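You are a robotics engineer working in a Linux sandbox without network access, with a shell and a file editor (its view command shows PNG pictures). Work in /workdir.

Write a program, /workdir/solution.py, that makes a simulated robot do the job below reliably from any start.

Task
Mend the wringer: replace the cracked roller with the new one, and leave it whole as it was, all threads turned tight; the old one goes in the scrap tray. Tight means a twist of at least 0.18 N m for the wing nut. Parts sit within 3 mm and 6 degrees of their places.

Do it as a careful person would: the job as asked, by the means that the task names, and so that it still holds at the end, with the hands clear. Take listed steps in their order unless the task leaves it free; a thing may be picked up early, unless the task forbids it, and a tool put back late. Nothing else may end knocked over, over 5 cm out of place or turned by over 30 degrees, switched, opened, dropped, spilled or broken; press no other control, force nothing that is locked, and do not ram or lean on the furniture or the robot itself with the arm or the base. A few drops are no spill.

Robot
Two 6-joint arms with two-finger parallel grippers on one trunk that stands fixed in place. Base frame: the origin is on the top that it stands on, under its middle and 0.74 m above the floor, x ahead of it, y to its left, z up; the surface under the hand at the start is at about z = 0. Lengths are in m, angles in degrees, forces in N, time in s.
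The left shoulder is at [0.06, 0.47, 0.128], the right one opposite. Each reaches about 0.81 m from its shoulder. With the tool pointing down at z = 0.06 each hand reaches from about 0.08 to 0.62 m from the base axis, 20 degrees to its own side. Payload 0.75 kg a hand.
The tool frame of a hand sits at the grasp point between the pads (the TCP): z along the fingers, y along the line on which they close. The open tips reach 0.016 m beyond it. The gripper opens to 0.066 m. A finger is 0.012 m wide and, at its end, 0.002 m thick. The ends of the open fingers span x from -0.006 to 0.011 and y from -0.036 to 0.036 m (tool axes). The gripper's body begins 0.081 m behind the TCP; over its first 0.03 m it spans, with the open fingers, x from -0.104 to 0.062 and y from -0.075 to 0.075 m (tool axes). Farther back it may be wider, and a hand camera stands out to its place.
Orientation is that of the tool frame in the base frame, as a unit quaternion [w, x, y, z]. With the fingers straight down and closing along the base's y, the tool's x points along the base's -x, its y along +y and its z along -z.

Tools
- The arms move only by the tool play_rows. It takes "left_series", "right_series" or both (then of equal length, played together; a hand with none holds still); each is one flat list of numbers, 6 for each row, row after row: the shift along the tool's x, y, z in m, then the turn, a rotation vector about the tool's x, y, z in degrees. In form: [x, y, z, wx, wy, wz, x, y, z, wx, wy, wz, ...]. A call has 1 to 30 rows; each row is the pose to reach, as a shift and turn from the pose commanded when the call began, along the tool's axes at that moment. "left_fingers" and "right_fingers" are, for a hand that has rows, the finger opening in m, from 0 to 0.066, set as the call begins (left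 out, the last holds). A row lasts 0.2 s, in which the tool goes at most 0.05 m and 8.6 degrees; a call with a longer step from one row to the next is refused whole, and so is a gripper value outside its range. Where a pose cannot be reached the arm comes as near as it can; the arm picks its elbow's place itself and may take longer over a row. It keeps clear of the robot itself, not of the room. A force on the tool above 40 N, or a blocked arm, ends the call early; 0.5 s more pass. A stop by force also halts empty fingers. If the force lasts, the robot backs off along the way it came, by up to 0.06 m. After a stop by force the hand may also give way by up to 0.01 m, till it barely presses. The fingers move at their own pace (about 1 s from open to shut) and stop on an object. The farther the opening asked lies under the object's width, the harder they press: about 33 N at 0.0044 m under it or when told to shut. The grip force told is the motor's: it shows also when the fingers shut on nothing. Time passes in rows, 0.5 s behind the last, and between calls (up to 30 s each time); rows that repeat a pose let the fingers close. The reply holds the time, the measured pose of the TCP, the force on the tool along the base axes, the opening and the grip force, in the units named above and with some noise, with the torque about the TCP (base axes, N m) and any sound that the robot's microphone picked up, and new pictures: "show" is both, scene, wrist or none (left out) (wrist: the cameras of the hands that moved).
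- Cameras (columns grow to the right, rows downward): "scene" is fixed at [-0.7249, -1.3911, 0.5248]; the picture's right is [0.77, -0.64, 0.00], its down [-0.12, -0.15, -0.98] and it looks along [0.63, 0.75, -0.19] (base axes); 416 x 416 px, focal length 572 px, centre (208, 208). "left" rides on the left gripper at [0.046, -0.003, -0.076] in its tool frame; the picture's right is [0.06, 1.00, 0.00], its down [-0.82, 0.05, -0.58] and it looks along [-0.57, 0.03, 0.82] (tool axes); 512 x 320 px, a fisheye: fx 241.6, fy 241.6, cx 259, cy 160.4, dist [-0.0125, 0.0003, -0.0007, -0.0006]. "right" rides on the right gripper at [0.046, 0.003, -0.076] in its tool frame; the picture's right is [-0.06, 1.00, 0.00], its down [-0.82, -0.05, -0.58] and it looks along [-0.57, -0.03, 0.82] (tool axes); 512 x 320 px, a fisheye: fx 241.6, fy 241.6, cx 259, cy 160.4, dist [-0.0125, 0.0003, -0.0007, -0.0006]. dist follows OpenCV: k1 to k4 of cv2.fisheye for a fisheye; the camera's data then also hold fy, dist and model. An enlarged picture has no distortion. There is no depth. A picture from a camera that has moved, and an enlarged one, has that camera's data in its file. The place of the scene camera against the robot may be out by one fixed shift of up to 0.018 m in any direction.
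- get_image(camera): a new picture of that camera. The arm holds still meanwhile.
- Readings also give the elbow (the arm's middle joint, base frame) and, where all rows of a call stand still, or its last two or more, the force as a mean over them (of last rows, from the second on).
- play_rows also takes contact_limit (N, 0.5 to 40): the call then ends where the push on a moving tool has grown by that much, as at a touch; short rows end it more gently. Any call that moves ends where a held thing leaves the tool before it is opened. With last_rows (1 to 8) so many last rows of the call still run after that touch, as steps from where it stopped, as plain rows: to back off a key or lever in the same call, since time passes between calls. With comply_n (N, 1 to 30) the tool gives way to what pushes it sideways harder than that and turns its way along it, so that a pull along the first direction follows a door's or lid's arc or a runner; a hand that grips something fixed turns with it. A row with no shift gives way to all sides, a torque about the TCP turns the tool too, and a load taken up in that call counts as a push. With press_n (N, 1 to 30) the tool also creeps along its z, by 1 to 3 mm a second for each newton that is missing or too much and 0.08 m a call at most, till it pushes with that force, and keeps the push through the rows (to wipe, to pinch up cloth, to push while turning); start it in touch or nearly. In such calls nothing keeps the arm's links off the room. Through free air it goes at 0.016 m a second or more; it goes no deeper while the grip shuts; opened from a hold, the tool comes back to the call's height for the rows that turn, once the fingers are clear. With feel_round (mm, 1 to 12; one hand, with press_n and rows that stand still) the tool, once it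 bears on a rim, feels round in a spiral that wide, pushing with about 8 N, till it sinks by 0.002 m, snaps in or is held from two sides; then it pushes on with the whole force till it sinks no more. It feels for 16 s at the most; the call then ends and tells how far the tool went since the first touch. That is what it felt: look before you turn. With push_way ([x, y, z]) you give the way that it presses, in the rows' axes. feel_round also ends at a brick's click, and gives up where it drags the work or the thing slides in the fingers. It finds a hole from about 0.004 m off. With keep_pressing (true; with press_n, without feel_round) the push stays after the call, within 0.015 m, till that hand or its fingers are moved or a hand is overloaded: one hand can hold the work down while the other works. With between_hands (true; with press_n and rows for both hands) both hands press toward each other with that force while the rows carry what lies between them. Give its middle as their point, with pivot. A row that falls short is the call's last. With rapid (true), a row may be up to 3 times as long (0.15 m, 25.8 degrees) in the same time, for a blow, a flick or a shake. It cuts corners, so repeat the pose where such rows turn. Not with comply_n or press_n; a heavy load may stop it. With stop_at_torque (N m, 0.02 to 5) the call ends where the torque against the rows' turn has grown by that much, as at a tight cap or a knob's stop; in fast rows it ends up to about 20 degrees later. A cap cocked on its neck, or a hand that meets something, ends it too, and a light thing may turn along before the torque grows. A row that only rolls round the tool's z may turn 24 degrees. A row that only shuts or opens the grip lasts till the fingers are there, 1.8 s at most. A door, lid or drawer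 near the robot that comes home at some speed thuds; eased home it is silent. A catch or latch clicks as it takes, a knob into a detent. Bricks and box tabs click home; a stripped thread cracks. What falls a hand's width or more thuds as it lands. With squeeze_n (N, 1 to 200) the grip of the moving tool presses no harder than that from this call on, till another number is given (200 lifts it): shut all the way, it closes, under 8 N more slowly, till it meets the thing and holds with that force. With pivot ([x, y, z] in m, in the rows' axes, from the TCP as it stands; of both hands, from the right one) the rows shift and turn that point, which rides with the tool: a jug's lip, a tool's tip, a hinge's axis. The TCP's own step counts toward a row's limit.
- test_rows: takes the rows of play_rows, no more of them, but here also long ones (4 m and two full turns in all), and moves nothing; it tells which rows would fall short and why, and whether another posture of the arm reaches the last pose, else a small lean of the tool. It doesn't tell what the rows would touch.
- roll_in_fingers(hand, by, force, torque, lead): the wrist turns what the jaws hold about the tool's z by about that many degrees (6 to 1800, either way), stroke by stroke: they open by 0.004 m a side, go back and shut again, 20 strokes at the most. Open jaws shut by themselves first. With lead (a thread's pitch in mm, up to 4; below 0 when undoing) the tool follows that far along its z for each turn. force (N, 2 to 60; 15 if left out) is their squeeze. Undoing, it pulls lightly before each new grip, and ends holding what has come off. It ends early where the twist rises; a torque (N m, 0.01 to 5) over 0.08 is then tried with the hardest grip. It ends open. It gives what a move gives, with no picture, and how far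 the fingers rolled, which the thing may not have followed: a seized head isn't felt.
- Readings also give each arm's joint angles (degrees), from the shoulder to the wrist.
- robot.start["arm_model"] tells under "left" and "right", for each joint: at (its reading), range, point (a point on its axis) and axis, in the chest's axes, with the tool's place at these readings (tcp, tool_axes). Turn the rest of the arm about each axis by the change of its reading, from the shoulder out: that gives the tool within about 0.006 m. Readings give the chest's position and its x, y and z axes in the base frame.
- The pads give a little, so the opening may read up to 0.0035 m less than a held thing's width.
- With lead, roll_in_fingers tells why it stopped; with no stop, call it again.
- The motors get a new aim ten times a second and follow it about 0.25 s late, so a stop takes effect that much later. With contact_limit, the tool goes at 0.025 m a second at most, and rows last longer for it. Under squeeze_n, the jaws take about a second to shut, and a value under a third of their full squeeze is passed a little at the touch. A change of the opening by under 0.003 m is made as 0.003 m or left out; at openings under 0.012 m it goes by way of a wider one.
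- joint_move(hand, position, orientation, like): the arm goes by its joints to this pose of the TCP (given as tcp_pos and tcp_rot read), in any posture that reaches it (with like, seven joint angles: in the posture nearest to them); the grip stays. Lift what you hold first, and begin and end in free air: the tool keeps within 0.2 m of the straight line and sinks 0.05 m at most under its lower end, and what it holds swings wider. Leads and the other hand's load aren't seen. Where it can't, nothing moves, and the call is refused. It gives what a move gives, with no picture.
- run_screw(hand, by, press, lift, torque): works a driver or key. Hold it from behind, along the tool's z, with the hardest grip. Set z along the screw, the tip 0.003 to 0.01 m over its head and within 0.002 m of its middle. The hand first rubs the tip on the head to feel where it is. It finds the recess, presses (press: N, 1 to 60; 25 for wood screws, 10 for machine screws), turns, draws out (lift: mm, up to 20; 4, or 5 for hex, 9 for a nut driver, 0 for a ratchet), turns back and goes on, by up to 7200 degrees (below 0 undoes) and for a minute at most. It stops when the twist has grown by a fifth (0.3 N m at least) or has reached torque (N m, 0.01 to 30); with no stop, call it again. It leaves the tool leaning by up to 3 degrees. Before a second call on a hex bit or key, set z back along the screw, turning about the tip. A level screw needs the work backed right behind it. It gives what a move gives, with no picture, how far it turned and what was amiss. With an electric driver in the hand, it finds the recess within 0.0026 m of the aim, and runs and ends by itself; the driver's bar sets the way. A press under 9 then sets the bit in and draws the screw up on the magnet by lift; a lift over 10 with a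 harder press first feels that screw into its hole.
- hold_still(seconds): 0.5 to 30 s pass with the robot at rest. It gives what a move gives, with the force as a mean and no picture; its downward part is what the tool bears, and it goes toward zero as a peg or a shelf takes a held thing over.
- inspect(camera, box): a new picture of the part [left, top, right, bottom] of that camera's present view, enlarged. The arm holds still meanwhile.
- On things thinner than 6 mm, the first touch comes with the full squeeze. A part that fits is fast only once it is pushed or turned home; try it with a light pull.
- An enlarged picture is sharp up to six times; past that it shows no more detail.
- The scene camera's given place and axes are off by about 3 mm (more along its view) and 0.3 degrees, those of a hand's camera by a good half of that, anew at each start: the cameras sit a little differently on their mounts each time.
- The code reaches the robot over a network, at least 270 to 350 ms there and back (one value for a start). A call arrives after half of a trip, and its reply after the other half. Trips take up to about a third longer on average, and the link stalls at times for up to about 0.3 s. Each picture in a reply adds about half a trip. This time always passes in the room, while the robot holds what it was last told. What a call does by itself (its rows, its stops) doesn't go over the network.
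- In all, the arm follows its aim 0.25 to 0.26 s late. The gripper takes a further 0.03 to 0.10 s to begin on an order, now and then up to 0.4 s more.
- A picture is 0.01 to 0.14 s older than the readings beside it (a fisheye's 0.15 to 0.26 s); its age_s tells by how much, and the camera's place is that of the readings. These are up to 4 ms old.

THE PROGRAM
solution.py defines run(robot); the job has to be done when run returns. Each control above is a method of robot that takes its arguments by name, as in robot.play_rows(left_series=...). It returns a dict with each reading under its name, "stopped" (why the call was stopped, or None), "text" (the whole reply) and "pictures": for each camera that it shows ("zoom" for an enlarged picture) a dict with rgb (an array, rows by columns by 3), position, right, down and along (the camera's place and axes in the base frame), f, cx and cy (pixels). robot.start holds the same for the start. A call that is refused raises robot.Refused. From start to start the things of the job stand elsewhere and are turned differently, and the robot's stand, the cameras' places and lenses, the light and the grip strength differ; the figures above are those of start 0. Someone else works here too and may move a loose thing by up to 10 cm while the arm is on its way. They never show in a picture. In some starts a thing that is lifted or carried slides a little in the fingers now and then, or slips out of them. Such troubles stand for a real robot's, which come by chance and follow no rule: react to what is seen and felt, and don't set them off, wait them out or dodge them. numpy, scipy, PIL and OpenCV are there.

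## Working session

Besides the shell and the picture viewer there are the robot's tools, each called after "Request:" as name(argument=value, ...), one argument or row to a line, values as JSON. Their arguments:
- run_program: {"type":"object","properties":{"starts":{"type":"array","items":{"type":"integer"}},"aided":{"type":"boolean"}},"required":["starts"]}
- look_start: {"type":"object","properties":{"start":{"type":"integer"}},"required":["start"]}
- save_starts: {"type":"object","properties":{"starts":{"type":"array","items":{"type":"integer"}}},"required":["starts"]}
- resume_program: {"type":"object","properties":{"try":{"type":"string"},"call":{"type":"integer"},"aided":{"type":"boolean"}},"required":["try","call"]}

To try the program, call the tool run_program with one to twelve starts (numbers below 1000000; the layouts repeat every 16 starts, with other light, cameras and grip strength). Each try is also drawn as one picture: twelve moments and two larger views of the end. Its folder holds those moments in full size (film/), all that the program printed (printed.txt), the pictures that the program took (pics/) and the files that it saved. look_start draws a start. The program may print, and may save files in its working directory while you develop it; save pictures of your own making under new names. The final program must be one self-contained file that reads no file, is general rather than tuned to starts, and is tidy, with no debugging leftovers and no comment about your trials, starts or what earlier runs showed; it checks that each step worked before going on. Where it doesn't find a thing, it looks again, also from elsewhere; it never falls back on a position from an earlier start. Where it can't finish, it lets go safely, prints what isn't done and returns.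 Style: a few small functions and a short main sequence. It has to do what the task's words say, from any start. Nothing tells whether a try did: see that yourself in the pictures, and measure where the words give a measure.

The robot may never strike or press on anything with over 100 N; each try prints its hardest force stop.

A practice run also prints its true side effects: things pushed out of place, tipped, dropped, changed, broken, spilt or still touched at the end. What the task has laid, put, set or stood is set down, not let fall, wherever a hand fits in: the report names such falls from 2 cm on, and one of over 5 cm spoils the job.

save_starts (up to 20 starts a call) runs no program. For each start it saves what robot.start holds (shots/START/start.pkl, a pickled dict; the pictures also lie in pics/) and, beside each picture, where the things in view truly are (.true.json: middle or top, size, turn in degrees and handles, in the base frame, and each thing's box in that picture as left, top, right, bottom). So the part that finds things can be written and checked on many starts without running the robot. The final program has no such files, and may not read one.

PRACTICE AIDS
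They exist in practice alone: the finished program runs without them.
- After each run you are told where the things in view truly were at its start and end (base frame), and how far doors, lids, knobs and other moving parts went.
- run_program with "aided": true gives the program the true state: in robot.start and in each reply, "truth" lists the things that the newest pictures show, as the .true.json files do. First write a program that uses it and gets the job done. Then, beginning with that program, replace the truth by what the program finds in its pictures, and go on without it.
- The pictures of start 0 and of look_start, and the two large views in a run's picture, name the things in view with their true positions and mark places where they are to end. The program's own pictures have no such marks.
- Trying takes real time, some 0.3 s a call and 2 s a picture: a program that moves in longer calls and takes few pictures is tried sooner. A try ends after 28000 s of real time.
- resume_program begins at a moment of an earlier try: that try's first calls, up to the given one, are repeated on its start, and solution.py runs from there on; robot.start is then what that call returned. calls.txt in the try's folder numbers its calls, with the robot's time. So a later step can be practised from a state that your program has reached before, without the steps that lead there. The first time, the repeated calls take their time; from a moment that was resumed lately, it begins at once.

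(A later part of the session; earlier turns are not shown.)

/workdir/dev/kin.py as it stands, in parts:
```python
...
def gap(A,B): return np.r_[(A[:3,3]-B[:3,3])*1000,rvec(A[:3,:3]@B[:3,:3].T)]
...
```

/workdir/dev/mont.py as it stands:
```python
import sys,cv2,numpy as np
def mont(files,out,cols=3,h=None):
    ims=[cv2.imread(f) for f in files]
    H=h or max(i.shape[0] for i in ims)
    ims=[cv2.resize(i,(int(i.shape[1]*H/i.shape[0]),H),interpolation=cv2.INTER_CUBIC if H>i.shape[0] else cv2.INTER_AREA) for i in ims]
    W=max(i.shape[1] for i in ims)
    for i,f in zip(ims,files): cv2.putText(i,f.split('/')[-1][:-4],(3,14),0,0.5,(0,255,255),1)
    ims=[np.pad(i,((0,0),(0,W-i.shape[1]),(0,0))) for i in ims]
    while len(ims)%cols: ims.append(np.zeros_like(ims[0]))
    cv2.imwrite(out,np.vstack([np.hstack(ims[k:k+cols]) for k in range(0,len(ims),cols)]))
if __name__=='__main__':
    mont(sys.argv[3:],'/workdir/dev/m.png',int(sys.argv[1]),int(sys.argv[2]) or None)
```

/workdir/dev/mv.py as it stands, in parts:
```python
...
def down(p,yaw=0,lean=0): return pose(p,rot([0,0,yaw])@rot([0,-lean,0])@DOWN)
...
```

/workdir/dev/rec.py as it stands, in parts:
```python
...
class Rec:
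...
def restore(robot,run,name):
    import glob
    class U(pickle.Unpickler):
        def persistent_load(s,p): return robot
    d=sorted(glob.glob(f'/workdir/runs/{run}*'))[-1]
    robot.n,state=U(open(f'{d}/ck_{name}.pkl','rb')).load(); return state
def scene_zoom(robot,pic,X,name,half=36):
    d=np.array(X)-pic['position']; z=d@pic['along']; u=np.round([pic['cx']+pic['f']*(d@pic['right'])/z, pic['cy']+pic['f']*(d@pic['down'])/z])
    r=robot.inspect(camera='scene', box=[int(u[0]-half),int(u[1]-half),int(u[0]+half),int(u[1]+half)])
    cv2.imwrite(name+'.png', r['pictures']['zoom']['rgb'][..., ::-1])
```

View /workdir/dev/m.png

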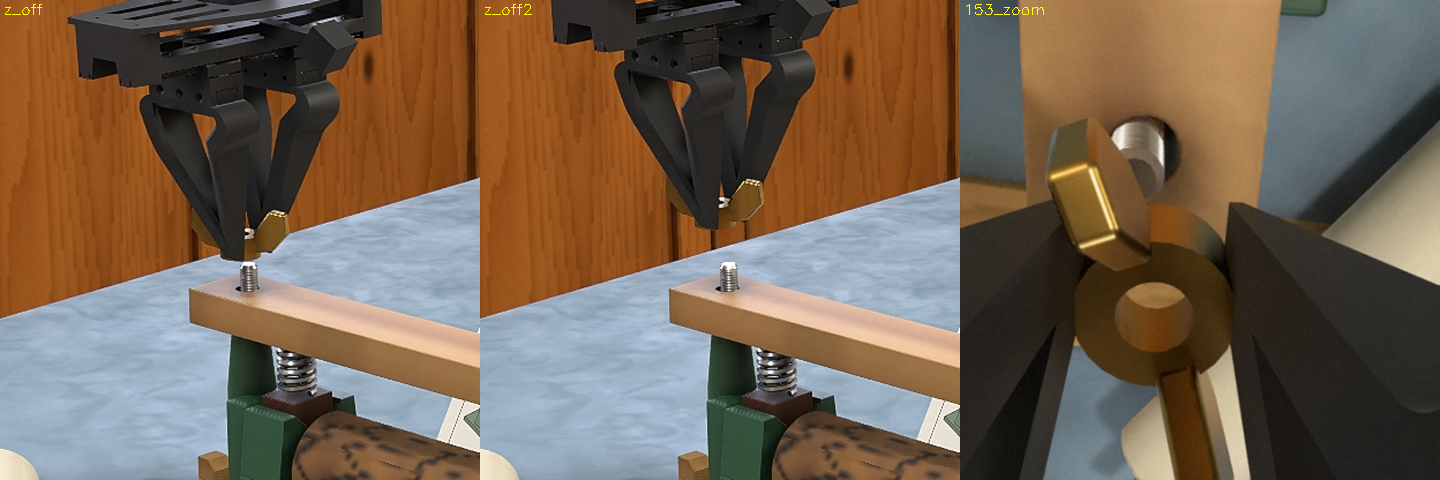

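```bash
cd /workdir; cat > solution.py <<'E'
import sys; sys.path.insert(0,'/workdir/dev')
from rec import *
from hand import *
np.set_printoptions(precision=2,suppress=True,linewidth=160)
def run(robot):
    robot=Rec(robot); h,c,cam=restore(robot,'008','a'); h.r=robot.start; h.cmd=h.read
    for k in range(4):
        scene_zoom(robot,cam,c+[0,.16,.18],f'z_{k}',20)
        r=robot.play_rows(left_series=[0,0,0,0,0,22.5]); h.r=r; print(k,gap(h.tool,down(c+[0,.16,.189],90)),h.force,r['stopped'])
E
```

```text
(no output)
```

Request:
resume_program(
  try="008_start8",
  call=18,
)

```text
start 8: the program ran to its end; ended at 38 s after 8 calls; force stops 0; side effects: none; picture: runs/009_start8/film.png
truly, at the start (base frame, m): new roller middle [0.224, 0.183, 0.031], turned -129.0 degrees; pressure bar middle [0.31, -0.06, 0.165], turned -90.0 degrees; sprung bearing middle [0.31, 0.071, 0.13], turned -90.0 degrees; sprung bearing middle [0.31, -0.192, 0.13], turned -90.0 degrees; wing nut middle [0.31, 0.1, 0.184], turned -90.0 degrees; wing nut middle [0.31, -0.22, 0.184], turned -90.0 degrees; cracked roller middle [0.31, -0.06, 0.102], turned -90.0 degrees; scrap top [0.36, -0.39, 0.004], turned -90.0 degrees; wringer handwheel middle [0.31, -0.09, 0.057], turned to 0.0 degrees (shut 0.0, open 360.0); roller cradle middle [0.263, 0.212, 0.021], turned -5.0 degrees; scrap tray middle [0.36, -0.39, 0.015], turned -90.0 degrees; wringer leaflet middle [0.576, -0.046, 0.133], turned -96.0 degrees
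truly, at the end (base frame, m): new roller middle [0.224, 0.183, 0.031], turned -129.0 degrees; pressure bar middle [0.31, -0.06, 0.165], turned -90.0 degrees; sprung bearing middle [0.31, 0.071, 0.13], turned -90.0 degrees; sprung bearing middle [0.31, -0.192, 0.13], turned -90.0 degrees; wing nut middle [0.31, 0.1, 0.185], turned 85.0 degrees; wing nut middle [0.31, -0.22, 0.184], turned -90.0 degrees; cracked roller middle [0.31, -0.06, 0.102], turned -90.0 degrees; scrap top [0.36, -0.39, 0.004], turned -90.0 degrees; roller cradle middle [0.263, 0.212, 0.021], turned -5.0 degrees; wringer handwheel middle [0.31, -0.09, 0.057], turned to 0.0 degrees (shut 0.0, open 360.0); wringer leaflet middle [0.576, -0.046, 0.133], turned -96.0 degrees; scrap tray middle [0.36, -0.39, 0.015], turned -90.0 degrees
truly, parts that move: wringer handwheel turns from 0 (shut) to 360 (open) degrees: 0 at the start, 0 to 0 on the way, 0 at the end
0 [ -0.18  -1.63   1.42  -0.05   0.09 -22.39] [ 1.9 -3.7  1.4] None
1 [ -0.79  -1.14   1.52  -0.04   0.28 -44.48] [ 0.9 -2.5 -0.4] None
2 [  0.52  -0.53   0.87   0.14  -0.1  -66.8 ] [ 3.1 -4.2  1.6] None
3 [  0.01  -0.04   0.97   0.06   0.1  -89.31] [ 0.1 -0.9 -0.5] None
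```

```bash
cd /workdir; ls runs; cat runs/009*/calls.txt | tail -4; python3 dev/mont.py 4 480 runs/009*/z_*.png
```

```text
002_start6
003_start11
003_start2
003_start8
004_start1
005_start8
006_start8
007_start8
008_start8
009_start8
23 35.3 s inspect
24 36.5 s play_rows
25 36.9 s inspect
26 38.1 s play_rows
```

View /workdir/dev/m.png

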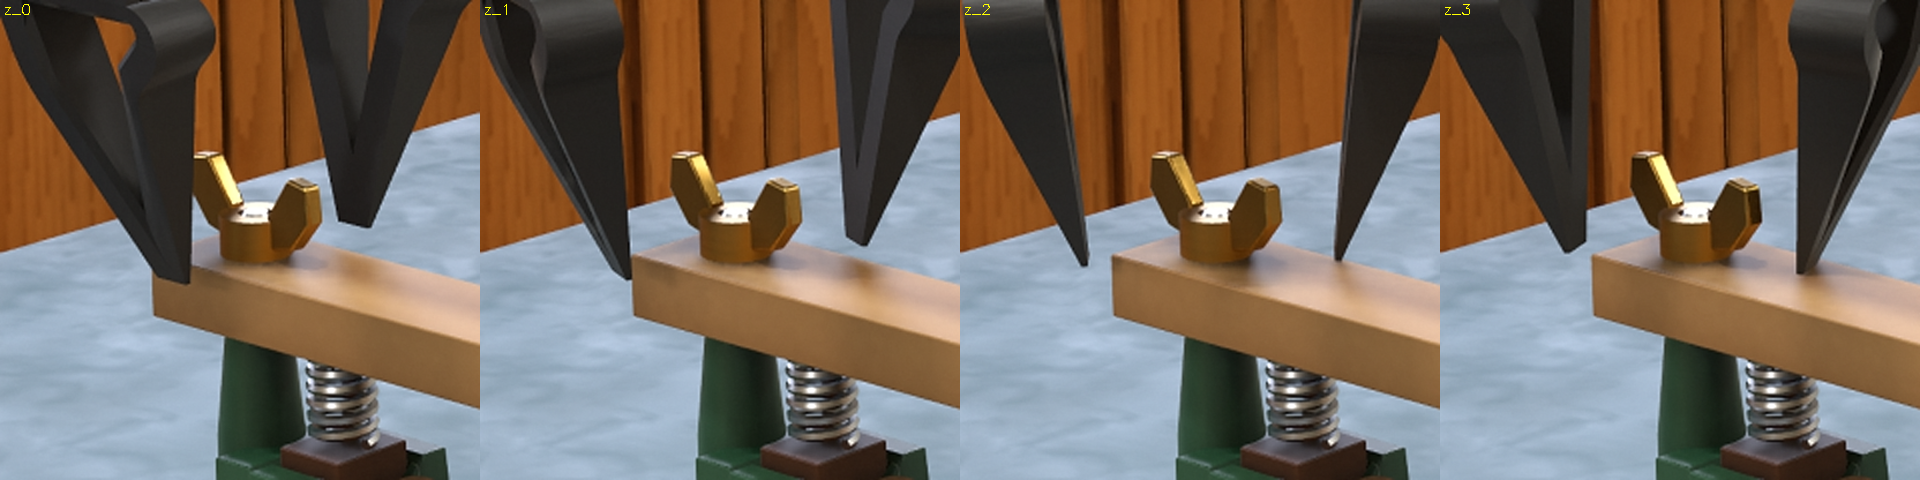

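```bash
cd /workdir; ls dev runs; wc -l dev/*.py; cat dev/vis.py
```

```text
dev:
__pycache__
hand.py
kin.py
m.png
m_left.png
m_right.png
m_scene.png
meas.py
model.py
mont.py
mv.py
rec.py
refine.py
show.py
t1.py
t2.py
t3.py
t4.py
t5.py
t6.py
truth.py
vis.py

runs:
002_start6
003_start11
003_start2
003_start8
004_start1
005_start8
006_start8
007_start8
008_start8
009_start8
  111 dev/hand.py
   23 dev/kin.py
   32 dev/meas.py
   27 dev/model.py
   12 dev/mont.py
   51 dev/mv.py
   50 dev/rec.py
   56 dev/refine.py
   13 dev/show.py
   17 dev/t1.py
   26 dev/t2.py
   14 dev/t3.py
   22 dev/t4.py
   21 dev/t5.py
   40 dev/t6.py
   16 dev/truth.py
  124 dev/vis.py
  655 total
import numpy as np, cv2
from scipy.spatial import ConvexHull
from scipy import ndimage
from mv import *
def apply(T,P): return np.asarray(P)@T[:3,:3].T+T[:3,3]
class View:
    def __init__(s,pic):
        s.rgb=pic['rgb']; s.f=np.array([pic['f'],pic.get('fy',pic['f'])]); s.c=np.array([pic['cx'],pic['cy']])-0.5
        s.k=pic['dist'] if pic.get('model')=='fisheye' else None
        U,_,Vt=np.linalg.svd(np.c_[pic['right'],pic['down'],pic['along']]); s.T0=pose(pic['position'],U@Vt); s.T=s.T0.copy()
        s.img=np.log(cv2.GaussianBlur(s.rgb.astype(np.float32),(0,0),0.7)+12)
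    def pix(s,Q):
        if s.k is None: return s.c+s.f*Q[...,:2]/np.maximum(Q[...,2:],1e-4)
        r=np.maximum(np.linalg.norm(Q[...,:2],axis=-1,keepdims=True),1e-9); th=np.arctan2(r,Q[...,2:]); t=np.minimum(th,1.4)**2
        return s.c+s.f*Q[...,:2]/r*th*(1+t*(s.k[0]+t*(s.k[1]+t*(s.k[2]+t*s.k[3]))))
    def project(s,P,T=None): return s.pix(apply(inv(s.T if T is None else T),P))
    def rays(s,u):
        m=(np.asarray(u,float)-s.c)/s.f
        if s.k is None: d=np.concatenate([m,np.ones_like(m[...,:1])],-1)
        else:
            r=np.maximum(np.linalg.norm(m,axis=-1,keepdims=True),1e-9); th=r.copy()
            for _ in range(4):
                t=th*th; th=r/(1+t*(s.k[0]+t*(s.k[1]+t*(s.k[2]+t*s.k[3]))))
            d=np.concatenate([m/r*np.sin(th),np.cos(th)],-1)
        return d/np.linalg.norm(d,axis=-1,keepdims=True)@s.T[:3,:3].T
    def on_level(s,u,z):
        d=s.rays(u); return s.T[:3,3]+d*(z-s.T[2,3])/d[...,2:]
    def inside(s,u,m=3):
        h,w=s.rgb.shape[:2]; ok=(u[...,0]>m)&(u[...,0]<w-1-m)&(u[...,1]>m)&(u[...,1]<h-1-m)
        return ok&(np.linalg.norm(u-s.c,axis=-1)<250) if s.k is not None else ok
    def at(s,im,u):
        sh=u.shape[:-1]; u=u.reshape(-1,2).astype(np.float32); n=len(u); u=np.pad(u,((0,-n%1000),(0,0))).reshape(-1,1000,2)
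        if n==0: return np.zeros(sh+im.shape[2:])
        return cv2.remap(im,u,None,cv2.INTER_LINEAR,borderMode=cv2.BORDER_REPLICATE).reshape((-1,)+im.shape[2:])[:n].reshape(sh+im.shape[2:])
class Solid:
    def __init__(s,colour,pts,name=''):
        s.colour=colour; s.name=name; s.pts=pts=np.asarray(pts,float)/1000; H=ConvexHull(pts); E=H.equations
        s.planes=np.unique(E.round(7)+0.0,axis=0); s.mid=pts.mean(0); s.rad=np.linalg.norm(pts-s.mid,axis=1).max()
        ed=[]
        for i,(sx,nb) in enumerate(zip(H.simplices,H.neighbors)):
            for k,j in enumerate(nb):
                if j>i and E[i,:3]@E[j,:3]<0.99999: a,b=np.delete(sx,k); ed.append(np.r_[pts[a],pts[b],E[i,:3],E[j,:3]])
        s.edges=np.array(ed).reshape(-1,4,3)
    def hit(s,o,d):
        t=np.full(len(d),np.inf); m=s.mid-o; near=np.where(m@m-(d@m)**2<s.rad**2)[0]
        den=d[near]@s.planes[:,:3].T; num=-(s.planes[:,:3]@o+s.planes[:,3]); q=num/np.where(np.abs(den)<1e-12,1e-12,den)
        t0=np.where(den<0,q,0).max(1); t1=np.where(den>=0,q,np.inf).min(1)
        t[near]=np.where((t0<t1)&(t0>0),t0,np.inf); return t
def box(colour,x,y,z,name=''): return Solid(colour,[(a,b,c) for a in x for b in y for c in z],name)
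def lathe(colour,axis,at,profile,name='',n=24):
    a=np.arange(n)*2*np.pi/n; P=[]
    for h,r in profile:
        ring=np.c_[at[0]+r*np.cos(a),at[1]+r*np.sin(a)]; P.append(np.insert(ring,axis,h,axis=1))
    return Solid(colour,np.vstack(P),name)
def prism(colour,axis,span,outline,name=''): return Solid(colour,[np.insert(np.array(p,float),axis,h) for h in span for p in outline],name)
def cast(scene,o,d):
    """scene: list of (solids, T). returns distance, solid"""
    best=np.full(len(d),np.inf); who=np.full(len(d),-1); k=0
    for solids,T in scene:
        Ti=inv(T); ol=apply(Ti,o); dl=d@T[:3,:3]
        for s in solids:
            t=s.hit(ol,dl); who[t<best]=k; best=np.minimum(best,t); k+=1
    return best,who
def outline(view,scene,item,gap=5,side=2.0):
    """visible edge samples of scene[item]: points (own frame), tangents, pixel normals, colours both sides"""
    solids,T=scene[item]; o=view.T[:3,3]; ol=apply(inv(T),o); P=[];D=[];I=[]
    first=sum(len(x[0]) for x in scene[:item])
    for i,s in enumerate(solids):
        a,b,n1,n2=s.edges.transpose(1,0,2); f1=((ol-a)*n1).sum(1)>0; f2=((ol-a)*n2).sum(1)>0
        use=(f1!=f2)|(f1&f2&((n1*n2).sum(1)<0.85)); a,b=a[use],b[use]
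        L=np.linalg.norm(b-a,axis=1); dist=np.linalg.norm((a+b)/2-ol,axis=1)
        n=np.minimum(np.floor(L/dist*view.f[0]/gap+(np.arange(len(L))*0.618)%1),300).astype(int)
        e=np.repeat(np.arange(len(L)),n); t=(np.arange(n.sum())-np.repeat(np.cumsum(n)-n,n)+0.5)/n[e]
        P.append(a[e]+(b-a)[e]*t[:,None]); D.append(((b-a)/L[:,None])[e]); I.append(np.full(len(e),first+i))
    P=np.vstack(P);D=np.vstack(D);I=np.concatenate(I); W=apply(T,P); u=view.project(W)
    k=view.inside(u)&((W-o)@view.T[:3,2]>0.01); P,D,I,W,u=P[k],D[k],I[k],W[k],u[k]
    tg=view.project(apply(T,P+1e-4*D))-u; N=np.c_[-tg[:,1],tg[:,0]]/np.maximum(np.linalg.norm(tg,axis=1,keepdims=True),1e-9)
    dist=np.linalg.norm(W-o,axis=1); n=len(P)
    t,who=cast(scene,o,np.vstack([(W-o)/dist[:,None],view.rays(u-side*N),view.rays(u+side*N)]))
    names=np.array([s.colour for x in scene for s in x[0]]+['table']); A,B=who[n:2*n],who[2*n:]
    k=(t[:n]>dist-0.0004)&((A==I)|(B==I))
    return dict(P=P[k],u=u[k],N=N[k],a=names[A[k]],b=names[B[k]],I=I[k]-first,same=(A==B)[k])
def draw(view,scene,scale=2,items=None,extra=None):
    im=cv2.resize(view.rgb[...,::-1],None,fx=scale,fy=scale,interpolation=cv2.INTER_CUBIC)
    for i in (range(len(scene)) if items is None else items):
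        o=outline(view,scene,i,gap=3)
        for u,a,b in zip(o['u'],o['a'],o['b']):
            cv2.circle(im,tuple(np.round(((u+.5)*scale-.5)*8).astype(int).tolist()),6,(255,0,255) if a!=b else (0,255,255),-1,cv2.LINE_AA,3)
    return im
# log colours as (red-green, blue-green, green)
COL=dict(table=(-.13,.07,5.1),wood=(.26,-.38,5.0),brass=(.27,-.62,4.7),red=(.81,-.11,4.3),cream=(.04,-.13,5.3),cracked=(.28,-.35,4.6),finger=(.04,-.05,3.8),
         label=(.15,-.5,4.95),green=(-.27,-.19,4.3),steel=(0,-.02,4.9),brown=(.25,-.1,3.9),hole=(.25,-.35,4.3),any=(.04,-.05,5.))
TO=np.array([[1,0,0],[-1,-1,1],[0,1,0]],np.float32); WT=np.array([1,1,.25])
def match(view,o,win):
    s=np.arange(-win-2.5,win+2.6,0.5); u=o['u'][:,None]+s[:,None]*o['N'][:,None]
    tg=o['N'][:,None,::-1]*[1,-1]
    F=sum(view.at(view.img,u+k*tg) for k in(-1,0,1))/3; raw=np.exp(F); F=F@TO*WT
    ca=np.array([COL[x] for x in o['a']]).reshape(-1,3)*WT; cb=np.array([COL[x] for x in o['b']]).reshape(-1,3)*WT
    e=cb-ca; same=o['a']==o['b']; e[same]=[0,0,1]; e/=np.linalg.norm(e,axis=1,keepdims=True)
    g=((F[:,7:-3]-F[:,3:-7])*e[:,None]).sum(2); g[same]=np.abs(g[same])
    off=np.minimum(np.linalg.norm(F[:,:-10]-ca[:,None],axis=2),.5)**2*(o['a']!='any')[:,None]+np.minimum(np.linalg.norm(F[:,10:]-cb[:,None],axis=2),.5)**2*(o['b']!='any')[:,None]
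    sc=g*np.exp(-off/.15); s=s[5:-5]
    k=np.argmax(sc*np.exp(-.5*(s/win)**2),1); i=np.arange(len(k)); w=np.clip(sc[i,k]/.06,0,1)*(k>0)*(k<len(s)-1)
    j=k[:,None]+5+np.arange(-4,5); R=raw[i[:,None],j]; d=R[:,-1]-R[:,0]
    G=np.maximum((np.diff(R,axis=1)*d[:,None]).sum(2),0); G=np.maximum(G-.4*G.max(1,keepdims=True),0)+1e-9
    return s[k]+(G*np.arange(-3.5,4)).sum(1)/G.sum(1)*.5, w*np.where(same,.5,1)
def twist(x,about=np.zeros(3)):
    R=rot(x[3:]); return pose(about-R@about+np.asarray(x[:3])/1000,R)
def solve(fun,x,w,sig,scale):
    """robust Gauss-Newton with a prior of zero"""
    J=np.array([(fun(x+1e-2*e)-fun(x-1e-2*e))/2e-2 for e in np.eye(len(x))]).T; r0=fun(x); d=np.zeros(len(x)); Pr=np.diag(1/np.asarray(sig,float)**2)
    for c in (3,2,1.5,1,1,1):
        r=r0+J@d; k=w/(1+(r/scale/c)**2)**2/scale**2/8; H=J.T@(J*k[:,None])+Pr
        d=-np.linalg.solve(H,J.T@(k*r0)+Pr@x)
    return x+d,H,r0+J@d
def fit_camera(view,scene,items,sig=(5,5,5,3,3,3),wins=(10,7,4,2.5,2)):
    T0=view.T.copy(); x=np.zeros(6); about=T0[:3,3]+0.09*T0[:3,2]
    for win in wins:
        O=[outline(view,scene,i) for i in items]; P=np.vstack([apply(scene[i][1],o['P']) for i,o in zip(items,O)])
        o={k:np.concatenate([a[k] for a in O]) for k in O[0]}; d,w=match(view,o,win); U=o['u']+d[:,None]*o['N']
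        x,H,r=solve(lambda x:((view.project(P,twist(x,about)@T0)-U)*o['N']).sum(1),x,w,sig,max(win/4,.6))
        view.T=twist(x,about)@T0
    c=o['a']!=o['b']
    return dict(x=x,H=H,good=((np.abs(r)<1)*(w>.3))[c].mean() if c.any() else 0,n=c.sum(),med=np.median(np.abs(r[w>.3])) if (w>.3).any() else 9,o=o,r=r,w=w,P=P)
```

```bash
cd /workdir; cat dev/hand.py dev/kin.py dev/mv.py
```

```text
from model import *
from kin import *
def block(*M):
    from scipy.linalg import block_diag
    return block_diag(*M)
class Hand:
    def __init__(s,robot,name):
        s.robot=robot; s.name=name; s.chain=Chain(robot.start,name); s.r=robot.start; s.cmd=s.read
        s.x=np.zeros(24); s.P=np.diag(np.array([1]*3+[3]*3+[2]*3+[.3]*3+[3,3,2,.3,.3,1]+[.5]*3+[.2]*3,float)**2)
        s.sag=np.array([0,0,0,0,0,0.]); s.lag=np.array([.27,.42,.52,.1,.1,.3]); s.S=np.array([np.diag([.5,l*.35])**2 for l in s.lag])
        s.mount=inv(s.read)@View(robot.start['pictures'][name]).T; s.home=np.array([.3,0,.1])
    @property
    def read(s): return reading(s.r,s.name)
    @property
    def q(s): return np.array(s.r[s.name+'_joint angles'])[s.chain.k]
    @property
    def width(s): return s.r[s.name+'_grip_width']
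    @property
    def force(s): return np.array(s.r[s.name+'_contact_force'])
    @property
    def torque(s): return np.array(s.r[s.name+'_wrist_torque'])
    def terms(s,T,J,camera=False):
        R=T[:3,:3]*camera; base=np.eye(6); base[:3,3:]=-skew(T[:3,3]-s.home)*17.45
        return np.hstack([J,block(R,R),base,np.eye(6)])
    def true(s,T,J): return nudge(T,s.terms(T,J)@s.x)
    @property
    def tool(s): return s.true(s.read,s.chain.fk(s.q)[1])
    @property
    def lens(s): return twist(s.x[6:12])@s.mount
    def aim(s,T,q):
        """reading and joints that put the true tool at T"""
        R=T
        for _ in range(3):
            q,miss=s.chain.ik(R,q); J=s.chain.fk(q)[1]; R=nudge(R,gap(T,s.true(R,J)))
        return R,q,J,miss
    def rows(s,cmds):
        D=[inv(s.cmd)@T for T in cmds]
        return [float(v) for d in D for v in np.r_[d[:3,3],rvec(d[:3,:3])]]
    def play(s,cmds,fingers=None,**kw):
        for i in range(0,len(cmds),30):
            part=cmds[i:i+30]; a={s.name+'_series':s.rows(part),**kw}
            if fingers is not None: a[s.name+'_fingers']=float(fingers)
            s.r=s.robot.play_rows(**a); s.cmd=part[-1]
            if s.r['stopped']:
                print('STOP',s.name,s.r['stopped']); s.resync(); return False
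        return True
    def resync(s):
        s.cmd=nudge(s.read,-s.chain.fk(s.q)[1]@s.sag); s.S[:,0,0]+=.5**2
    def bearing(s,T):
        d=T[:3,3]-s.chain.pt[0]; az=np.degrees(np.arctan2(d[1],d[0]))
        return az+(np.degrees(np.arctan2(-T[0,1],T[1,1]))-az+180)%360-180
    def between(s,A,B,step,turn):
        yaw=np.array([0,0,s.bearing(B)-s.bearing(A)]); w=rvec(rot(-yaw)@B[:3,:3]@A[:3,:3].T); d=B[:3,3]-A[:3,3]
        n=max(1,int(np.ceil(max(np.linalg.norm(d)/step,np.linalg.norm(w+yaw)/turn))))
        return [pose(A[:3,3]+d*t,rot(yaw*t)@rot(w*t)@A[:3,:3]) for t in np.arange(1,n+1)/n]
    def plan(s,path):
        q=s.q; _,J=s.chain.fk(q); q=s.aim(s.tool,q)[1]; cmds=[]; way=np.zeros(6); q0=q
        for T in path:
            R,q1,J,miss=s.aim(T,q)
            if miss>1: raise RuntimeError(f'{s.name} hand out of reach {T[:3,3]} {miss}')
            way=np.where(np.abs(q1-q0)>.03,np.sign(q1-q0),way); q0=np.where(np.abs(q1-q0)>.03,q1,q0); q=q1
            cmds.append(nudge(R,J@(s.lag*way-s.sag)))
        return cmds,way,R,J,q
    def move(s,T,step=.035,turn=7,learn=True,via=(),**kw):
        path=[]; A=s.tool; before=s.q; p0=A[:3,3]
        for B in list(via)+[T]: path+=s.between(A,B,step,turn); A=B
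        cmds,way,R,J,q=s.plan(path)
        ok=s.play(cmds+[cmds[-1]]*2+[nudge(R,-J@s.sag)],**kw)
        d=np.linalg.norm(T[:3,3]-p0); s.x[18:]*=np.exp(-d/.15); s.P[18:,18:]+=np.diag(np.array([.5]*3+[.15]*3)**2)*min(1,d/.1+.05)
        s.S[:,0,0]+=(np.abs(q-before)[1:3].max()*.01+.02)**2
        if ok and learn:
            e=np.linalg.solve(J.T@J+np.eye(6)*1e-2,J.T@gap(s.read,R))
            for j in np.nonzero(way)[0]:
                h=np.array([1,-way[j]]); K=s.S[j]@h/(h@s.S[j]@h+.05**2)
                s.sag[j]+=K[0]*e[j]; s.lag[j]=max(0,s.lag[j]+K[1]*e[j]); s.S[j]-=np.outer(K,h@s.S[j])
        return ok
    def settle(s,T,tol=.5,n=4,**kw):
        for i in range(n):
            e=gap(s.tool,T)
            if np.abs(e[:3]).max()<tol and np.abs(e[3:]).max()<tol: break
            s.move(T,**kw)
        return gap(s.tool,T)
    def grip(s,w,n=1,**kw): return s.play([s.cmd]*n,fingers=w,**kw)
    def look(s,box=None):
        pic=s.robot.get_image(camera=s.name)['pictures'][s.name] if box is None else s.robot.inspect(camera=s.name,box=box)['pictures']['zoom']
        v=View(pic); T=v.T0@inv(s.mount); v.J=s.chain.fk(s.q)[1]; v.read=T; v.tool=s.true(T,v.J); v.T=v.tool@s.lens
        return v
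    def learn(s,A,e,R):
        K=s.P@A.T@np.linalg.inv(A@s.P@A.T+R); s.x=s.x+K@e; s.P=s.P-K@A@s.P
    def fingertips(s,v=None):
        v=v or s.look(); rim=np.array([(15,18.5,-20),(7.8,2.9,16),(7.8,0,16),(-1.9,0,16),(-1.9,0,16),(-14.9,3.6,-20)])/1000+[0,s.width/2,0]
        P=[];D=[]
        for m in(1,-1):
            for (a,b),t in zip(rim.reshape(3,2,3)*[1,m,1],(np.linspace(.08,.92,24),np.linspace(.25,.75,5),np.linspace(.08,.92,24))):
                P.append(a+(b-a)*t[:,None]); D.append(np.tile((a-b)*m,(len(t),1)))
        P=np.vstack(P);D=np.vstack(D); x=np.zeros(3); T=s.lens; at=lambda x,P: v.project(P-x/1000,T)
        for win in(12,8,5,3,2):
            u=at(x,P); tg=at(x,P+D*.01)-u; N=np.c_[-tg[:,1],tg[:,0]]/np.linalg.norm(tg,axis=1,keepdims=True)
            d,w=match(v,dict(u=u,N=N,a=np.array(['any']*len(u)),b=np.array(['finger']*len(u))),win); U=u+d[:,None]*N
            x,H,r=solve(lambda x:((at(x,P)-U)*N).sum(1),x,w,[6,6,6],max(win/4,.5))
        print(s.name,'fingertips',x,np.mean((np.abs(r)<.7)*(w>.3)))
        s.learn(np.eye(24)[6:9],x,np.eye(3)*.3**2)
    def fix(s,scene,items,v=None):
        v=v or s.look(); A=s.terms(v.read,v.J,True); C=A@s.P@A.T; sig=np.sqrt(np.diag(C))*2+[1,1,1,.3,.3,.3]
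        wide=np.linalg.norm(sig[3:])>3
        T0=v.T.copy(); f=fit_camera(v,scene+[(fingers(s.width),v.tool)],items,sig,(16,12,8,6,4,2.5,2) if wide else (6,4,2.5,2))
        e=gap(v.T@inv(T0)@v.tool,v.tool); R=np.linalg.inv(f['H'])+np.diag(np.array([.2]*3+[.07]*3)**2)
        s.learn(A,e,R)
        v.tool=s.true(v.read,v.J); v.T=v.tool@s.lens
        print(s.name,'fix',e,'%.2f %d %.2f'%(f['good'],f['n'],f['med']))
        return v
from vis import *
class Chain:
    def __init__(s,start,h):
        m=start['arm_model'][h]; k=[0,1,3,4,5,6]; s.k=k; C=pose(start['chest position'],np.array(start['chest axes']).T)
        s.at=np.array(m['at'])[k]; s.rng=np.array(m['range'])[k]; s.pt=apply(C,np.array(m['point'])[k]); s.ax=np.array(m['axis'])[k]@C[:3,:3].T
        s.ax/=np.linalg.norm(s.ax,axis=1,keepdims=True); U,_,V=np.linalg.svd(np.array(m['tool_axes']).T); s.T0=C@pose(m['tcp'],U@V)
    def fk(s,q):
        """tool pose and Jacobian (mm/deg at the TCP, deg/deg)"""
        M=np.eye(4); P=[];A=[]
        for R,p,a in zip(rot(s.ax*(q-s.at)[:,None]),s.pt,s.ax):
            P.append(apply(M,p)); A.append(M[:3,:3]@a); M=M@pose(p-R@p,R)
        T=M@s.T0; A=np.array(A); P=np.array(P)
        s.P=P
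        return T,np.vstack([np.cross(A,T[:3,3]-P).T*1000*np.pi/180,A.T])
    def ik(s,T,q):
        for _ in range(40):
            F,J=s.fk(q); e=gap(T,F); W=np.array([1,1,1,4,4,4.])
            if np.abs(e).max()<.05: break
            A=J*W[:,None]; d=np.linalg.solve(A.T@A+.3*np.eye(6),A.T@(e*W)); q=np.clip(q+d*min(1,20/np.abs(d).max()),s.rng[:,0],s.rng[:,1])
        return q,np.abs(e).max()
def gap(A,B): return np.r_[(A[:3,3]-B[:3,3])*1000,rvec(A[:3,:3]@B[:3,:3].T)]
def nudge(T,e): return pose(T[:3,3]+e[:3]/1000,rot(e[3:])@T[:3,:3])
def skew(v): return np.cross(np.eye(3),v)
import numpy as np
from scipy.spatial.transform import Rotation as Rot
def rot(v): return Rot.from_rotvec(np.asarray(v,float),degrees=True).as_matrix()
def rvec(R): return Rot.from_matrix(R).as_rotvec(degrees=True)
def pose(p=(0,0,0),R=np.eye(3)):
    T=np.eye(4); T[:3,:3]=R; T[:3,3]=p; return T
inv=np.linalg.inv
DOWN=np.diag([-1.,1,-1])
def down(p,yaw=0,lean=0): return pose(p,rot([0,0,yaw])@rot([0,-lean,0])@DOWN)
def reading(r,h):
    w,x,y,z=r[h+'_tcp_rot']; return pose(r[h+'_tcp_pos'],Rot.from_quat([x,y,z,w]).as_matrix())
def between(A,B,step=0.04,turn=8):
    w=rvec(A[:3,:3].T@B[:3,:3]); d=B[:3,3]-A[:3,3]
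    n=max(1,int(np.ceil(max(np.linalg.norm(d)/step,np.linalg.norm(w)/turn))))
    return [pose(A[:3,3]+d*k/n,A[:3,:3]@rot(w*k/n)) for k in range(1,n+1)]
class Arm:
    def __init__(s,robot,h):
        s.robot=robot; s.h=h; s.r=robot.start; s.cmd=s.T
    @property
    def T(s): return reading(s.r,s.h)
    @property
    def q(s): return np.array(s.r[s.h+'_joint angles'])
    @property
    def F(s): return np.array(s.r[s.h+'_contact_force'])
    def joint(s,T,**kw):
        x,y,z,w=Rot.from_matrix(T[:3,:3]).as_quat()
        s.r=s.robot.joint_move(hand=s.h,position=[float(a) for a in T[:3,3]],orientation=[float(a) for a in (w,x,y,z)],**kw); s.cmd=T.copy(); return s.r
    def play(s,Ts,fingers=None,**kw):
        for i in range(0,len(Ts),30):
            rows=[]
            for T in Ts[i:i+30]:
                D=inv(s.cmd)@T; rows+=list(D[:3,3])+list(rvec(D[:3,:3]))
            a={s.h+'_series':[float(x) for x in rows],**kw}
            if fingers is not None: a[s.h+'_fingers']=float(fingers)
            s.r=s.robot.play_rows(**a)
            if s.r['stopped']:
                s.cmd=s.T; break
            s.cmd=Ts[i:i+30][-1].copy()
        return s.r
    def to(s,T,step=0.04,turn=8,hold=0,**kw): return s.play(between(s.cmd,T,step,turn)+[T]*hold,**kw)
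    def err(s,T=None):
        T=s.cmd if T is None else T
        return np.r_[(s.T[:3,3]-T[:3,3])*1000,rvec(s.T[:3,:3]@T[:3,:3].T)]
    def goto(s,T,n=3,tol=0.7,**kw):
        off=s.T[:3,3]-s.cmd[:3,3]; C=T.copy(); C[2,3]-=off[2]
        s.to(C,**kw)
        for i in range(n):
            e=s.err(T)
            if np.abs(e[:3]).max()<tol and np.abs(e[3:]).max()<0.4: break
            C=pose(s.cmd[:3,3]-e[:3]/1000,rot(-e[3:])@s.cmd[:3,:3]); s.to(C,hold=1)
        return s.r
```

```bash
cd /workdir; cat dev/model.py dev/rec.py dev/truth.py dev/mont.py dev/show.py; cat solution.py
```

```text
from vis import *
G=dict(bx=55,by=175.3,bz=6.6,br=1.5,ui=118,uo=142,fx=46,kx=26,kz=96.5,tx=22,tz=127.5,slot=12.5,rx=20,ri=142.3,ro=156.6,rz=126,pr=11.3,pt=7.6,boltx=40,bolty=95,boltr=7.5,
       lx0=-49.2,lx1=-32.7,ly=45,lr=23.2,ll=113,lz=55.3,wi=179,wo=189.5,wr=45,studz=183.5)
def frame(g=G):
    globals().update(g)
    S=[Solid('green',[(a*(bx-c),b*(by-c),z) for a in(1,-1) for b in(1,-1) for c,z in((0,0),(0,bz-br),(br,bz))],'base'),
       box('label',(lx0,lx1),(-ly,ly),(bz,bz+.3),'label'),
       lathe('cream',1,(0,lz),[(-ll,lr),(ll,lr)],'low'),
       lathe('green',1,(0,lz),[(-wi,wr-2),(-wi-2,wr),(-wo+2,wr),(-wo,wr-2)],'wheel',32)]
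    for s in(1,-1):
        for f in(1,-1):
            S+=[prism('green',1,(s*ui,s*uo),[(f*x,z) for x,z in((slot,bz),(fx,bz),(kx,kz),(slot,kz))],'leg'),
                prism('green',1,(s*ui,s*uo),[(f*x,z) for x,z in((slot,kz),(kx,kz),(tx,tz),(slot+4,tz),(slot,tz-6))],'jaw'),
                lathe('steel',2,(f*boltx,s*bolty),[(bz,boltr),(bz+1,boltr)],'washer')]
        S+=[box('green',(-rx,rx),(s*ri,s*ro),(bz,rz),'rib'),box('green',(-slot,slot),(s*ui,s*uo),(bz,kz),'seat'),
            lathe('green',2,(0,s*160),[(bz,pr),(127,pr),(157,pt)],'post'),lathe('steel',2,(0,s*160),[(157,4),(studz-1,4),(studz,3)],'stud')]
    return S
HANDLE=[lathe('wood',1,(0,88),[(-186,7),(-212,9),(-226,6)],'handle')]
BAR=[box('wood',(-17,17),(-180,180),(-8,8),'bar')]
NUT=[lathe('brass',2,(0,0),[(0,9),(9,9)],'hub')]+[prism('brass',0,(-2,2),[(s*y,z) for y,z in((7,1),(15,3),(23,13),(22,22),(17,22),(7,9))],'wing') for s in(1,-1)]
def roller(c): return [lathe(c,1,(0,0),[(-113,23),(113,23)],'body'),lathe('steel',1,(0,0),[(-139.5,6),(139.5,6)],'axle')]
BEARING=[box('brown',(-12,12),(-10,10),(0,27),'block'),lathe('steel',2,(0,0),[(27,8),(52,8)],'spring')]
def fingers(w):
    return [Solid('finger',[(x,s*(w*500+y),z) for x,y,z in((-3,-.5,17),(9,-.5,17),(-3,3,17),(9,3,17),(-29,6,-55),(23,6,-55),(-29,35,-55),(23,35,-55))]) for s in(1,-1)]
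def whole(W=np.eye(4),g=G):
    return [(frame(g),W),(BAR,W@pose([0,0,.165])),(NUT,W@pose([0,.16,.173])),(NUT,W@pose([0,-.16,.173])),(roller('cracked'),W@pose([0,0,.102])),
            (BEARING,W@pose([0,.1315,.104])),(BEARING,W@pose([0,-.1315,.104])),(HANDLE,W)]
"""dev only: wraps the robot, logs each call and reply (pictures as png bytes)"""
import pickle, cv2, numpy as np
def pack(r):
    r=dict(r); P={}
    for c,p in r.get('pictures',{}).items():
        p=dict(p); p['png']=cv2.imencode('.jpg',p.pop('rgb')[...,::-1],[cv2.IMWRITE_JPEG_QUALITY,97,cv2.IMWRITE_JPEG_SAMPLING_FACTOR,cv2.IMWRITE_JPEG_SAMPLING_FACTOR_444])[1].tobytes(); P[c]=p
    r['pictures']=P; return r
def unpack(r):
    for c,p in r.get('pictures',{}).items():
        if 'png' in p: p['rgb']=cv2.imdecode(np.frombuffer(p.pop('png'),np.uint8),1)[...,::-1].copy()
    return r
class Rec:
    def __init__(s,robot):
        s.r=robot; s.start=robot.start; s.Refused=robot.Refused; s.f=open('log.pkl','wb'); s.n=0; s.tag=''
        s.put('start',{},robot.start)
    def put(s,name,kw,r):
        pickle.dump(dict(n=s.n,name=name,kw=kw,tag=s.tag,r=pack(r)),s.f); s.f.flush()
    def __getattr__(s,name):
        def call(**kw):
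            s.n+=1
            try: r=getattr(s.r,name)(**kw)
            except s.Refused as e:
                s.put(name,kw,{'refused':str(e)}); raise
            s.put(name,kw,r); return r
        return call
def load(run,pics=True):
    import glob
    d=run if '/' in run else sorted(glob.glob(f'/workdir/runs/{run}*'))[-1]
    f=open(d+'/log.pkl','rb'); out=[]
    while True:
        try: e=pickle.load(f)
        except Exception: break
        if pics: unpack(e['r'])
        out.append(e)
    return out
class _P(pickle.Pickler):
    def persistent_id(s,o): return 'robot' if isinstance(o,Rec) else None
def checkpoint(robot,name,state):
    with open(f'ck_{name}.pkl','wb') as f: _P(f).dump((robot.n,state))
    print(f'== checkpoint {name} at call {robot.n}',flush=True)
def restore(robot,run,name):
    import glob
    class U(pickle.Unpickler):
        def persistent_load(s,p): return robot
    d=sorted(glob.glob(f'/workdir/runs/{run}*'))[-1]
    robot.n,state=U(open(f'{d}/ck_{name}.pkl','rb')).load(); return state
def scene_zoom(robot,pic,X,name,half=36):
    d=np.array(X)-pic['position']; z=d@pic['along']; u=np.round([pic['cx']+pic['f']*(d@pic['right'])/z, pic['cy']+pic['f']*(d@pic['down'])/z])
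    r=robot.inspect(camera='scene', box=[int(u[0]-half),int(u[1]-half),int(u[0]+half),int(u[1]+half)])
    cv2.imwrite(name+'.png', r['pictures']['zoom']['rgb'][..., ::-1])
import json,glob
def truth(s):
    out={}
    for c in ('scene','right','left'):
        for t in json.load(open(f'/workdir/shots/{s}/pics/000_{c}.true.json'))['things']:
            k=(t['name'],tuple(t.get('centre',t.get('top'))))
            out[k]=t
    return list(out.values())
if __name__=='__main__':
    import pickle
    for s in range(16):
        st=pickle.load(open(f'/workdir/shots/{s}/start.pkl','rb'))
        print('--',s,st['left_tcp_pos'],st['right_tcp_pos'],st['chest position'],st['pictures']['scene']['position'], st['arm_model']['left']['point'][0])
        for t in sorted(truth(s),key=lambda t:t['name']):
            if t['name'] in('scrap',): continue
            print('   ',t['name'],t.get('centre'),t.get('size'),t.get('yaw'),t.get('tilt'),t.get('foot_top_z'),t.get('handles',''))
import sys,cv2,numpy as np
def mont(files,out,cols=3,h=None):
    ims=[cv2.imread(f) for f in files]
    H=h or max(i.shape[0] for i in ims)
    ims=[cv2.resize(i,(int(i.shape[1]*H/i.shape[0]),H),interpolation=cv2.INTER_CUBIC if H>i.shape[0] else cv2.INTER_AREA) for i in ims]
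    W=max(i.shape[1] for i in ims)
    for i,f in zip(ims,files): cv2.putText(i,f.split('/')[-1][:-4],(3,14),0,0.5,(0,255,255),1)
    ims=[np.pad(i,((0,0),(0,W-i.shape[1]),(0,0))) for i in ims]
    while len(ims)%cols: ims.append(np.zeros_like(ims[0]))
    cv2.imwrite(out,np.vstack([np.hstack(ims[k:k+cols]) for k in range(0,len(ims),cols)]))
if __name__=='__main__':
    mont(sys.argv[3:],'/workdir/dev/m.png',int(sys.argv[1]),int(sys.argv[2]) or None)
import sys
from rec import load
from kin import *
np.set_printoptions(precision=1,suppress=True,linewidth=200)
L=load(sys.argv[1],False); a,b=int(sys.argv[2]),int(sys.argv[3])
for e in L:
    if a<=e['n']<=b:
        r=e['r']; kw=e['kw']; s=f"{e['n']} {e['name']}"
        for h in('left','right'):
            if (h+'_series' in kw or kw.get('hand')==h) and h+'_tcp_pos' in r:
                ser=np.array(kw.get(h+'_series',[0]*6)).reshape(-1,6)
                s+=f" {h[0]} n{len(ser)} {ser[-1]*[1e3,1e3,1e3,1,1,1]} f{kw.get(h+'_fingers','')} -> {np.array(r[h+'_tcp_pos'])*1000} q{np.array(r[h+'_joint angles'])[[0,1,3,4,5,6]]} F{np.array(r[h+'_contact_force'])} M{r[h+'_wrist_torque']} w{r[h+'_grip_width']} t{r['clock']}"
        print(s,(r.get('stopped') or '')[:70],r.get('refused',''))
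import sys; sys.path.insert(0,'/workdir/dev')
from rec import *
from hand import *
np.set_printoptions(precision=2,suppress=True,linewidth=160)
def run(robot):
    robot=Rec(robot); h,c,cam=restore(robot,'008','a'); h.r=robot.start; h.cmd=h.read
    for k in range(4):
        scene_zoom(robot,cam,c+[0,.16,.18],f'z_{k}',20)
        r=robot.play_rows(left_series=[0,0,0,0,0,22.5]); h.r=r; print(k,gap(h.tool,down(c+[0,.16,.189],90)),h.force,r['stopped'])
```

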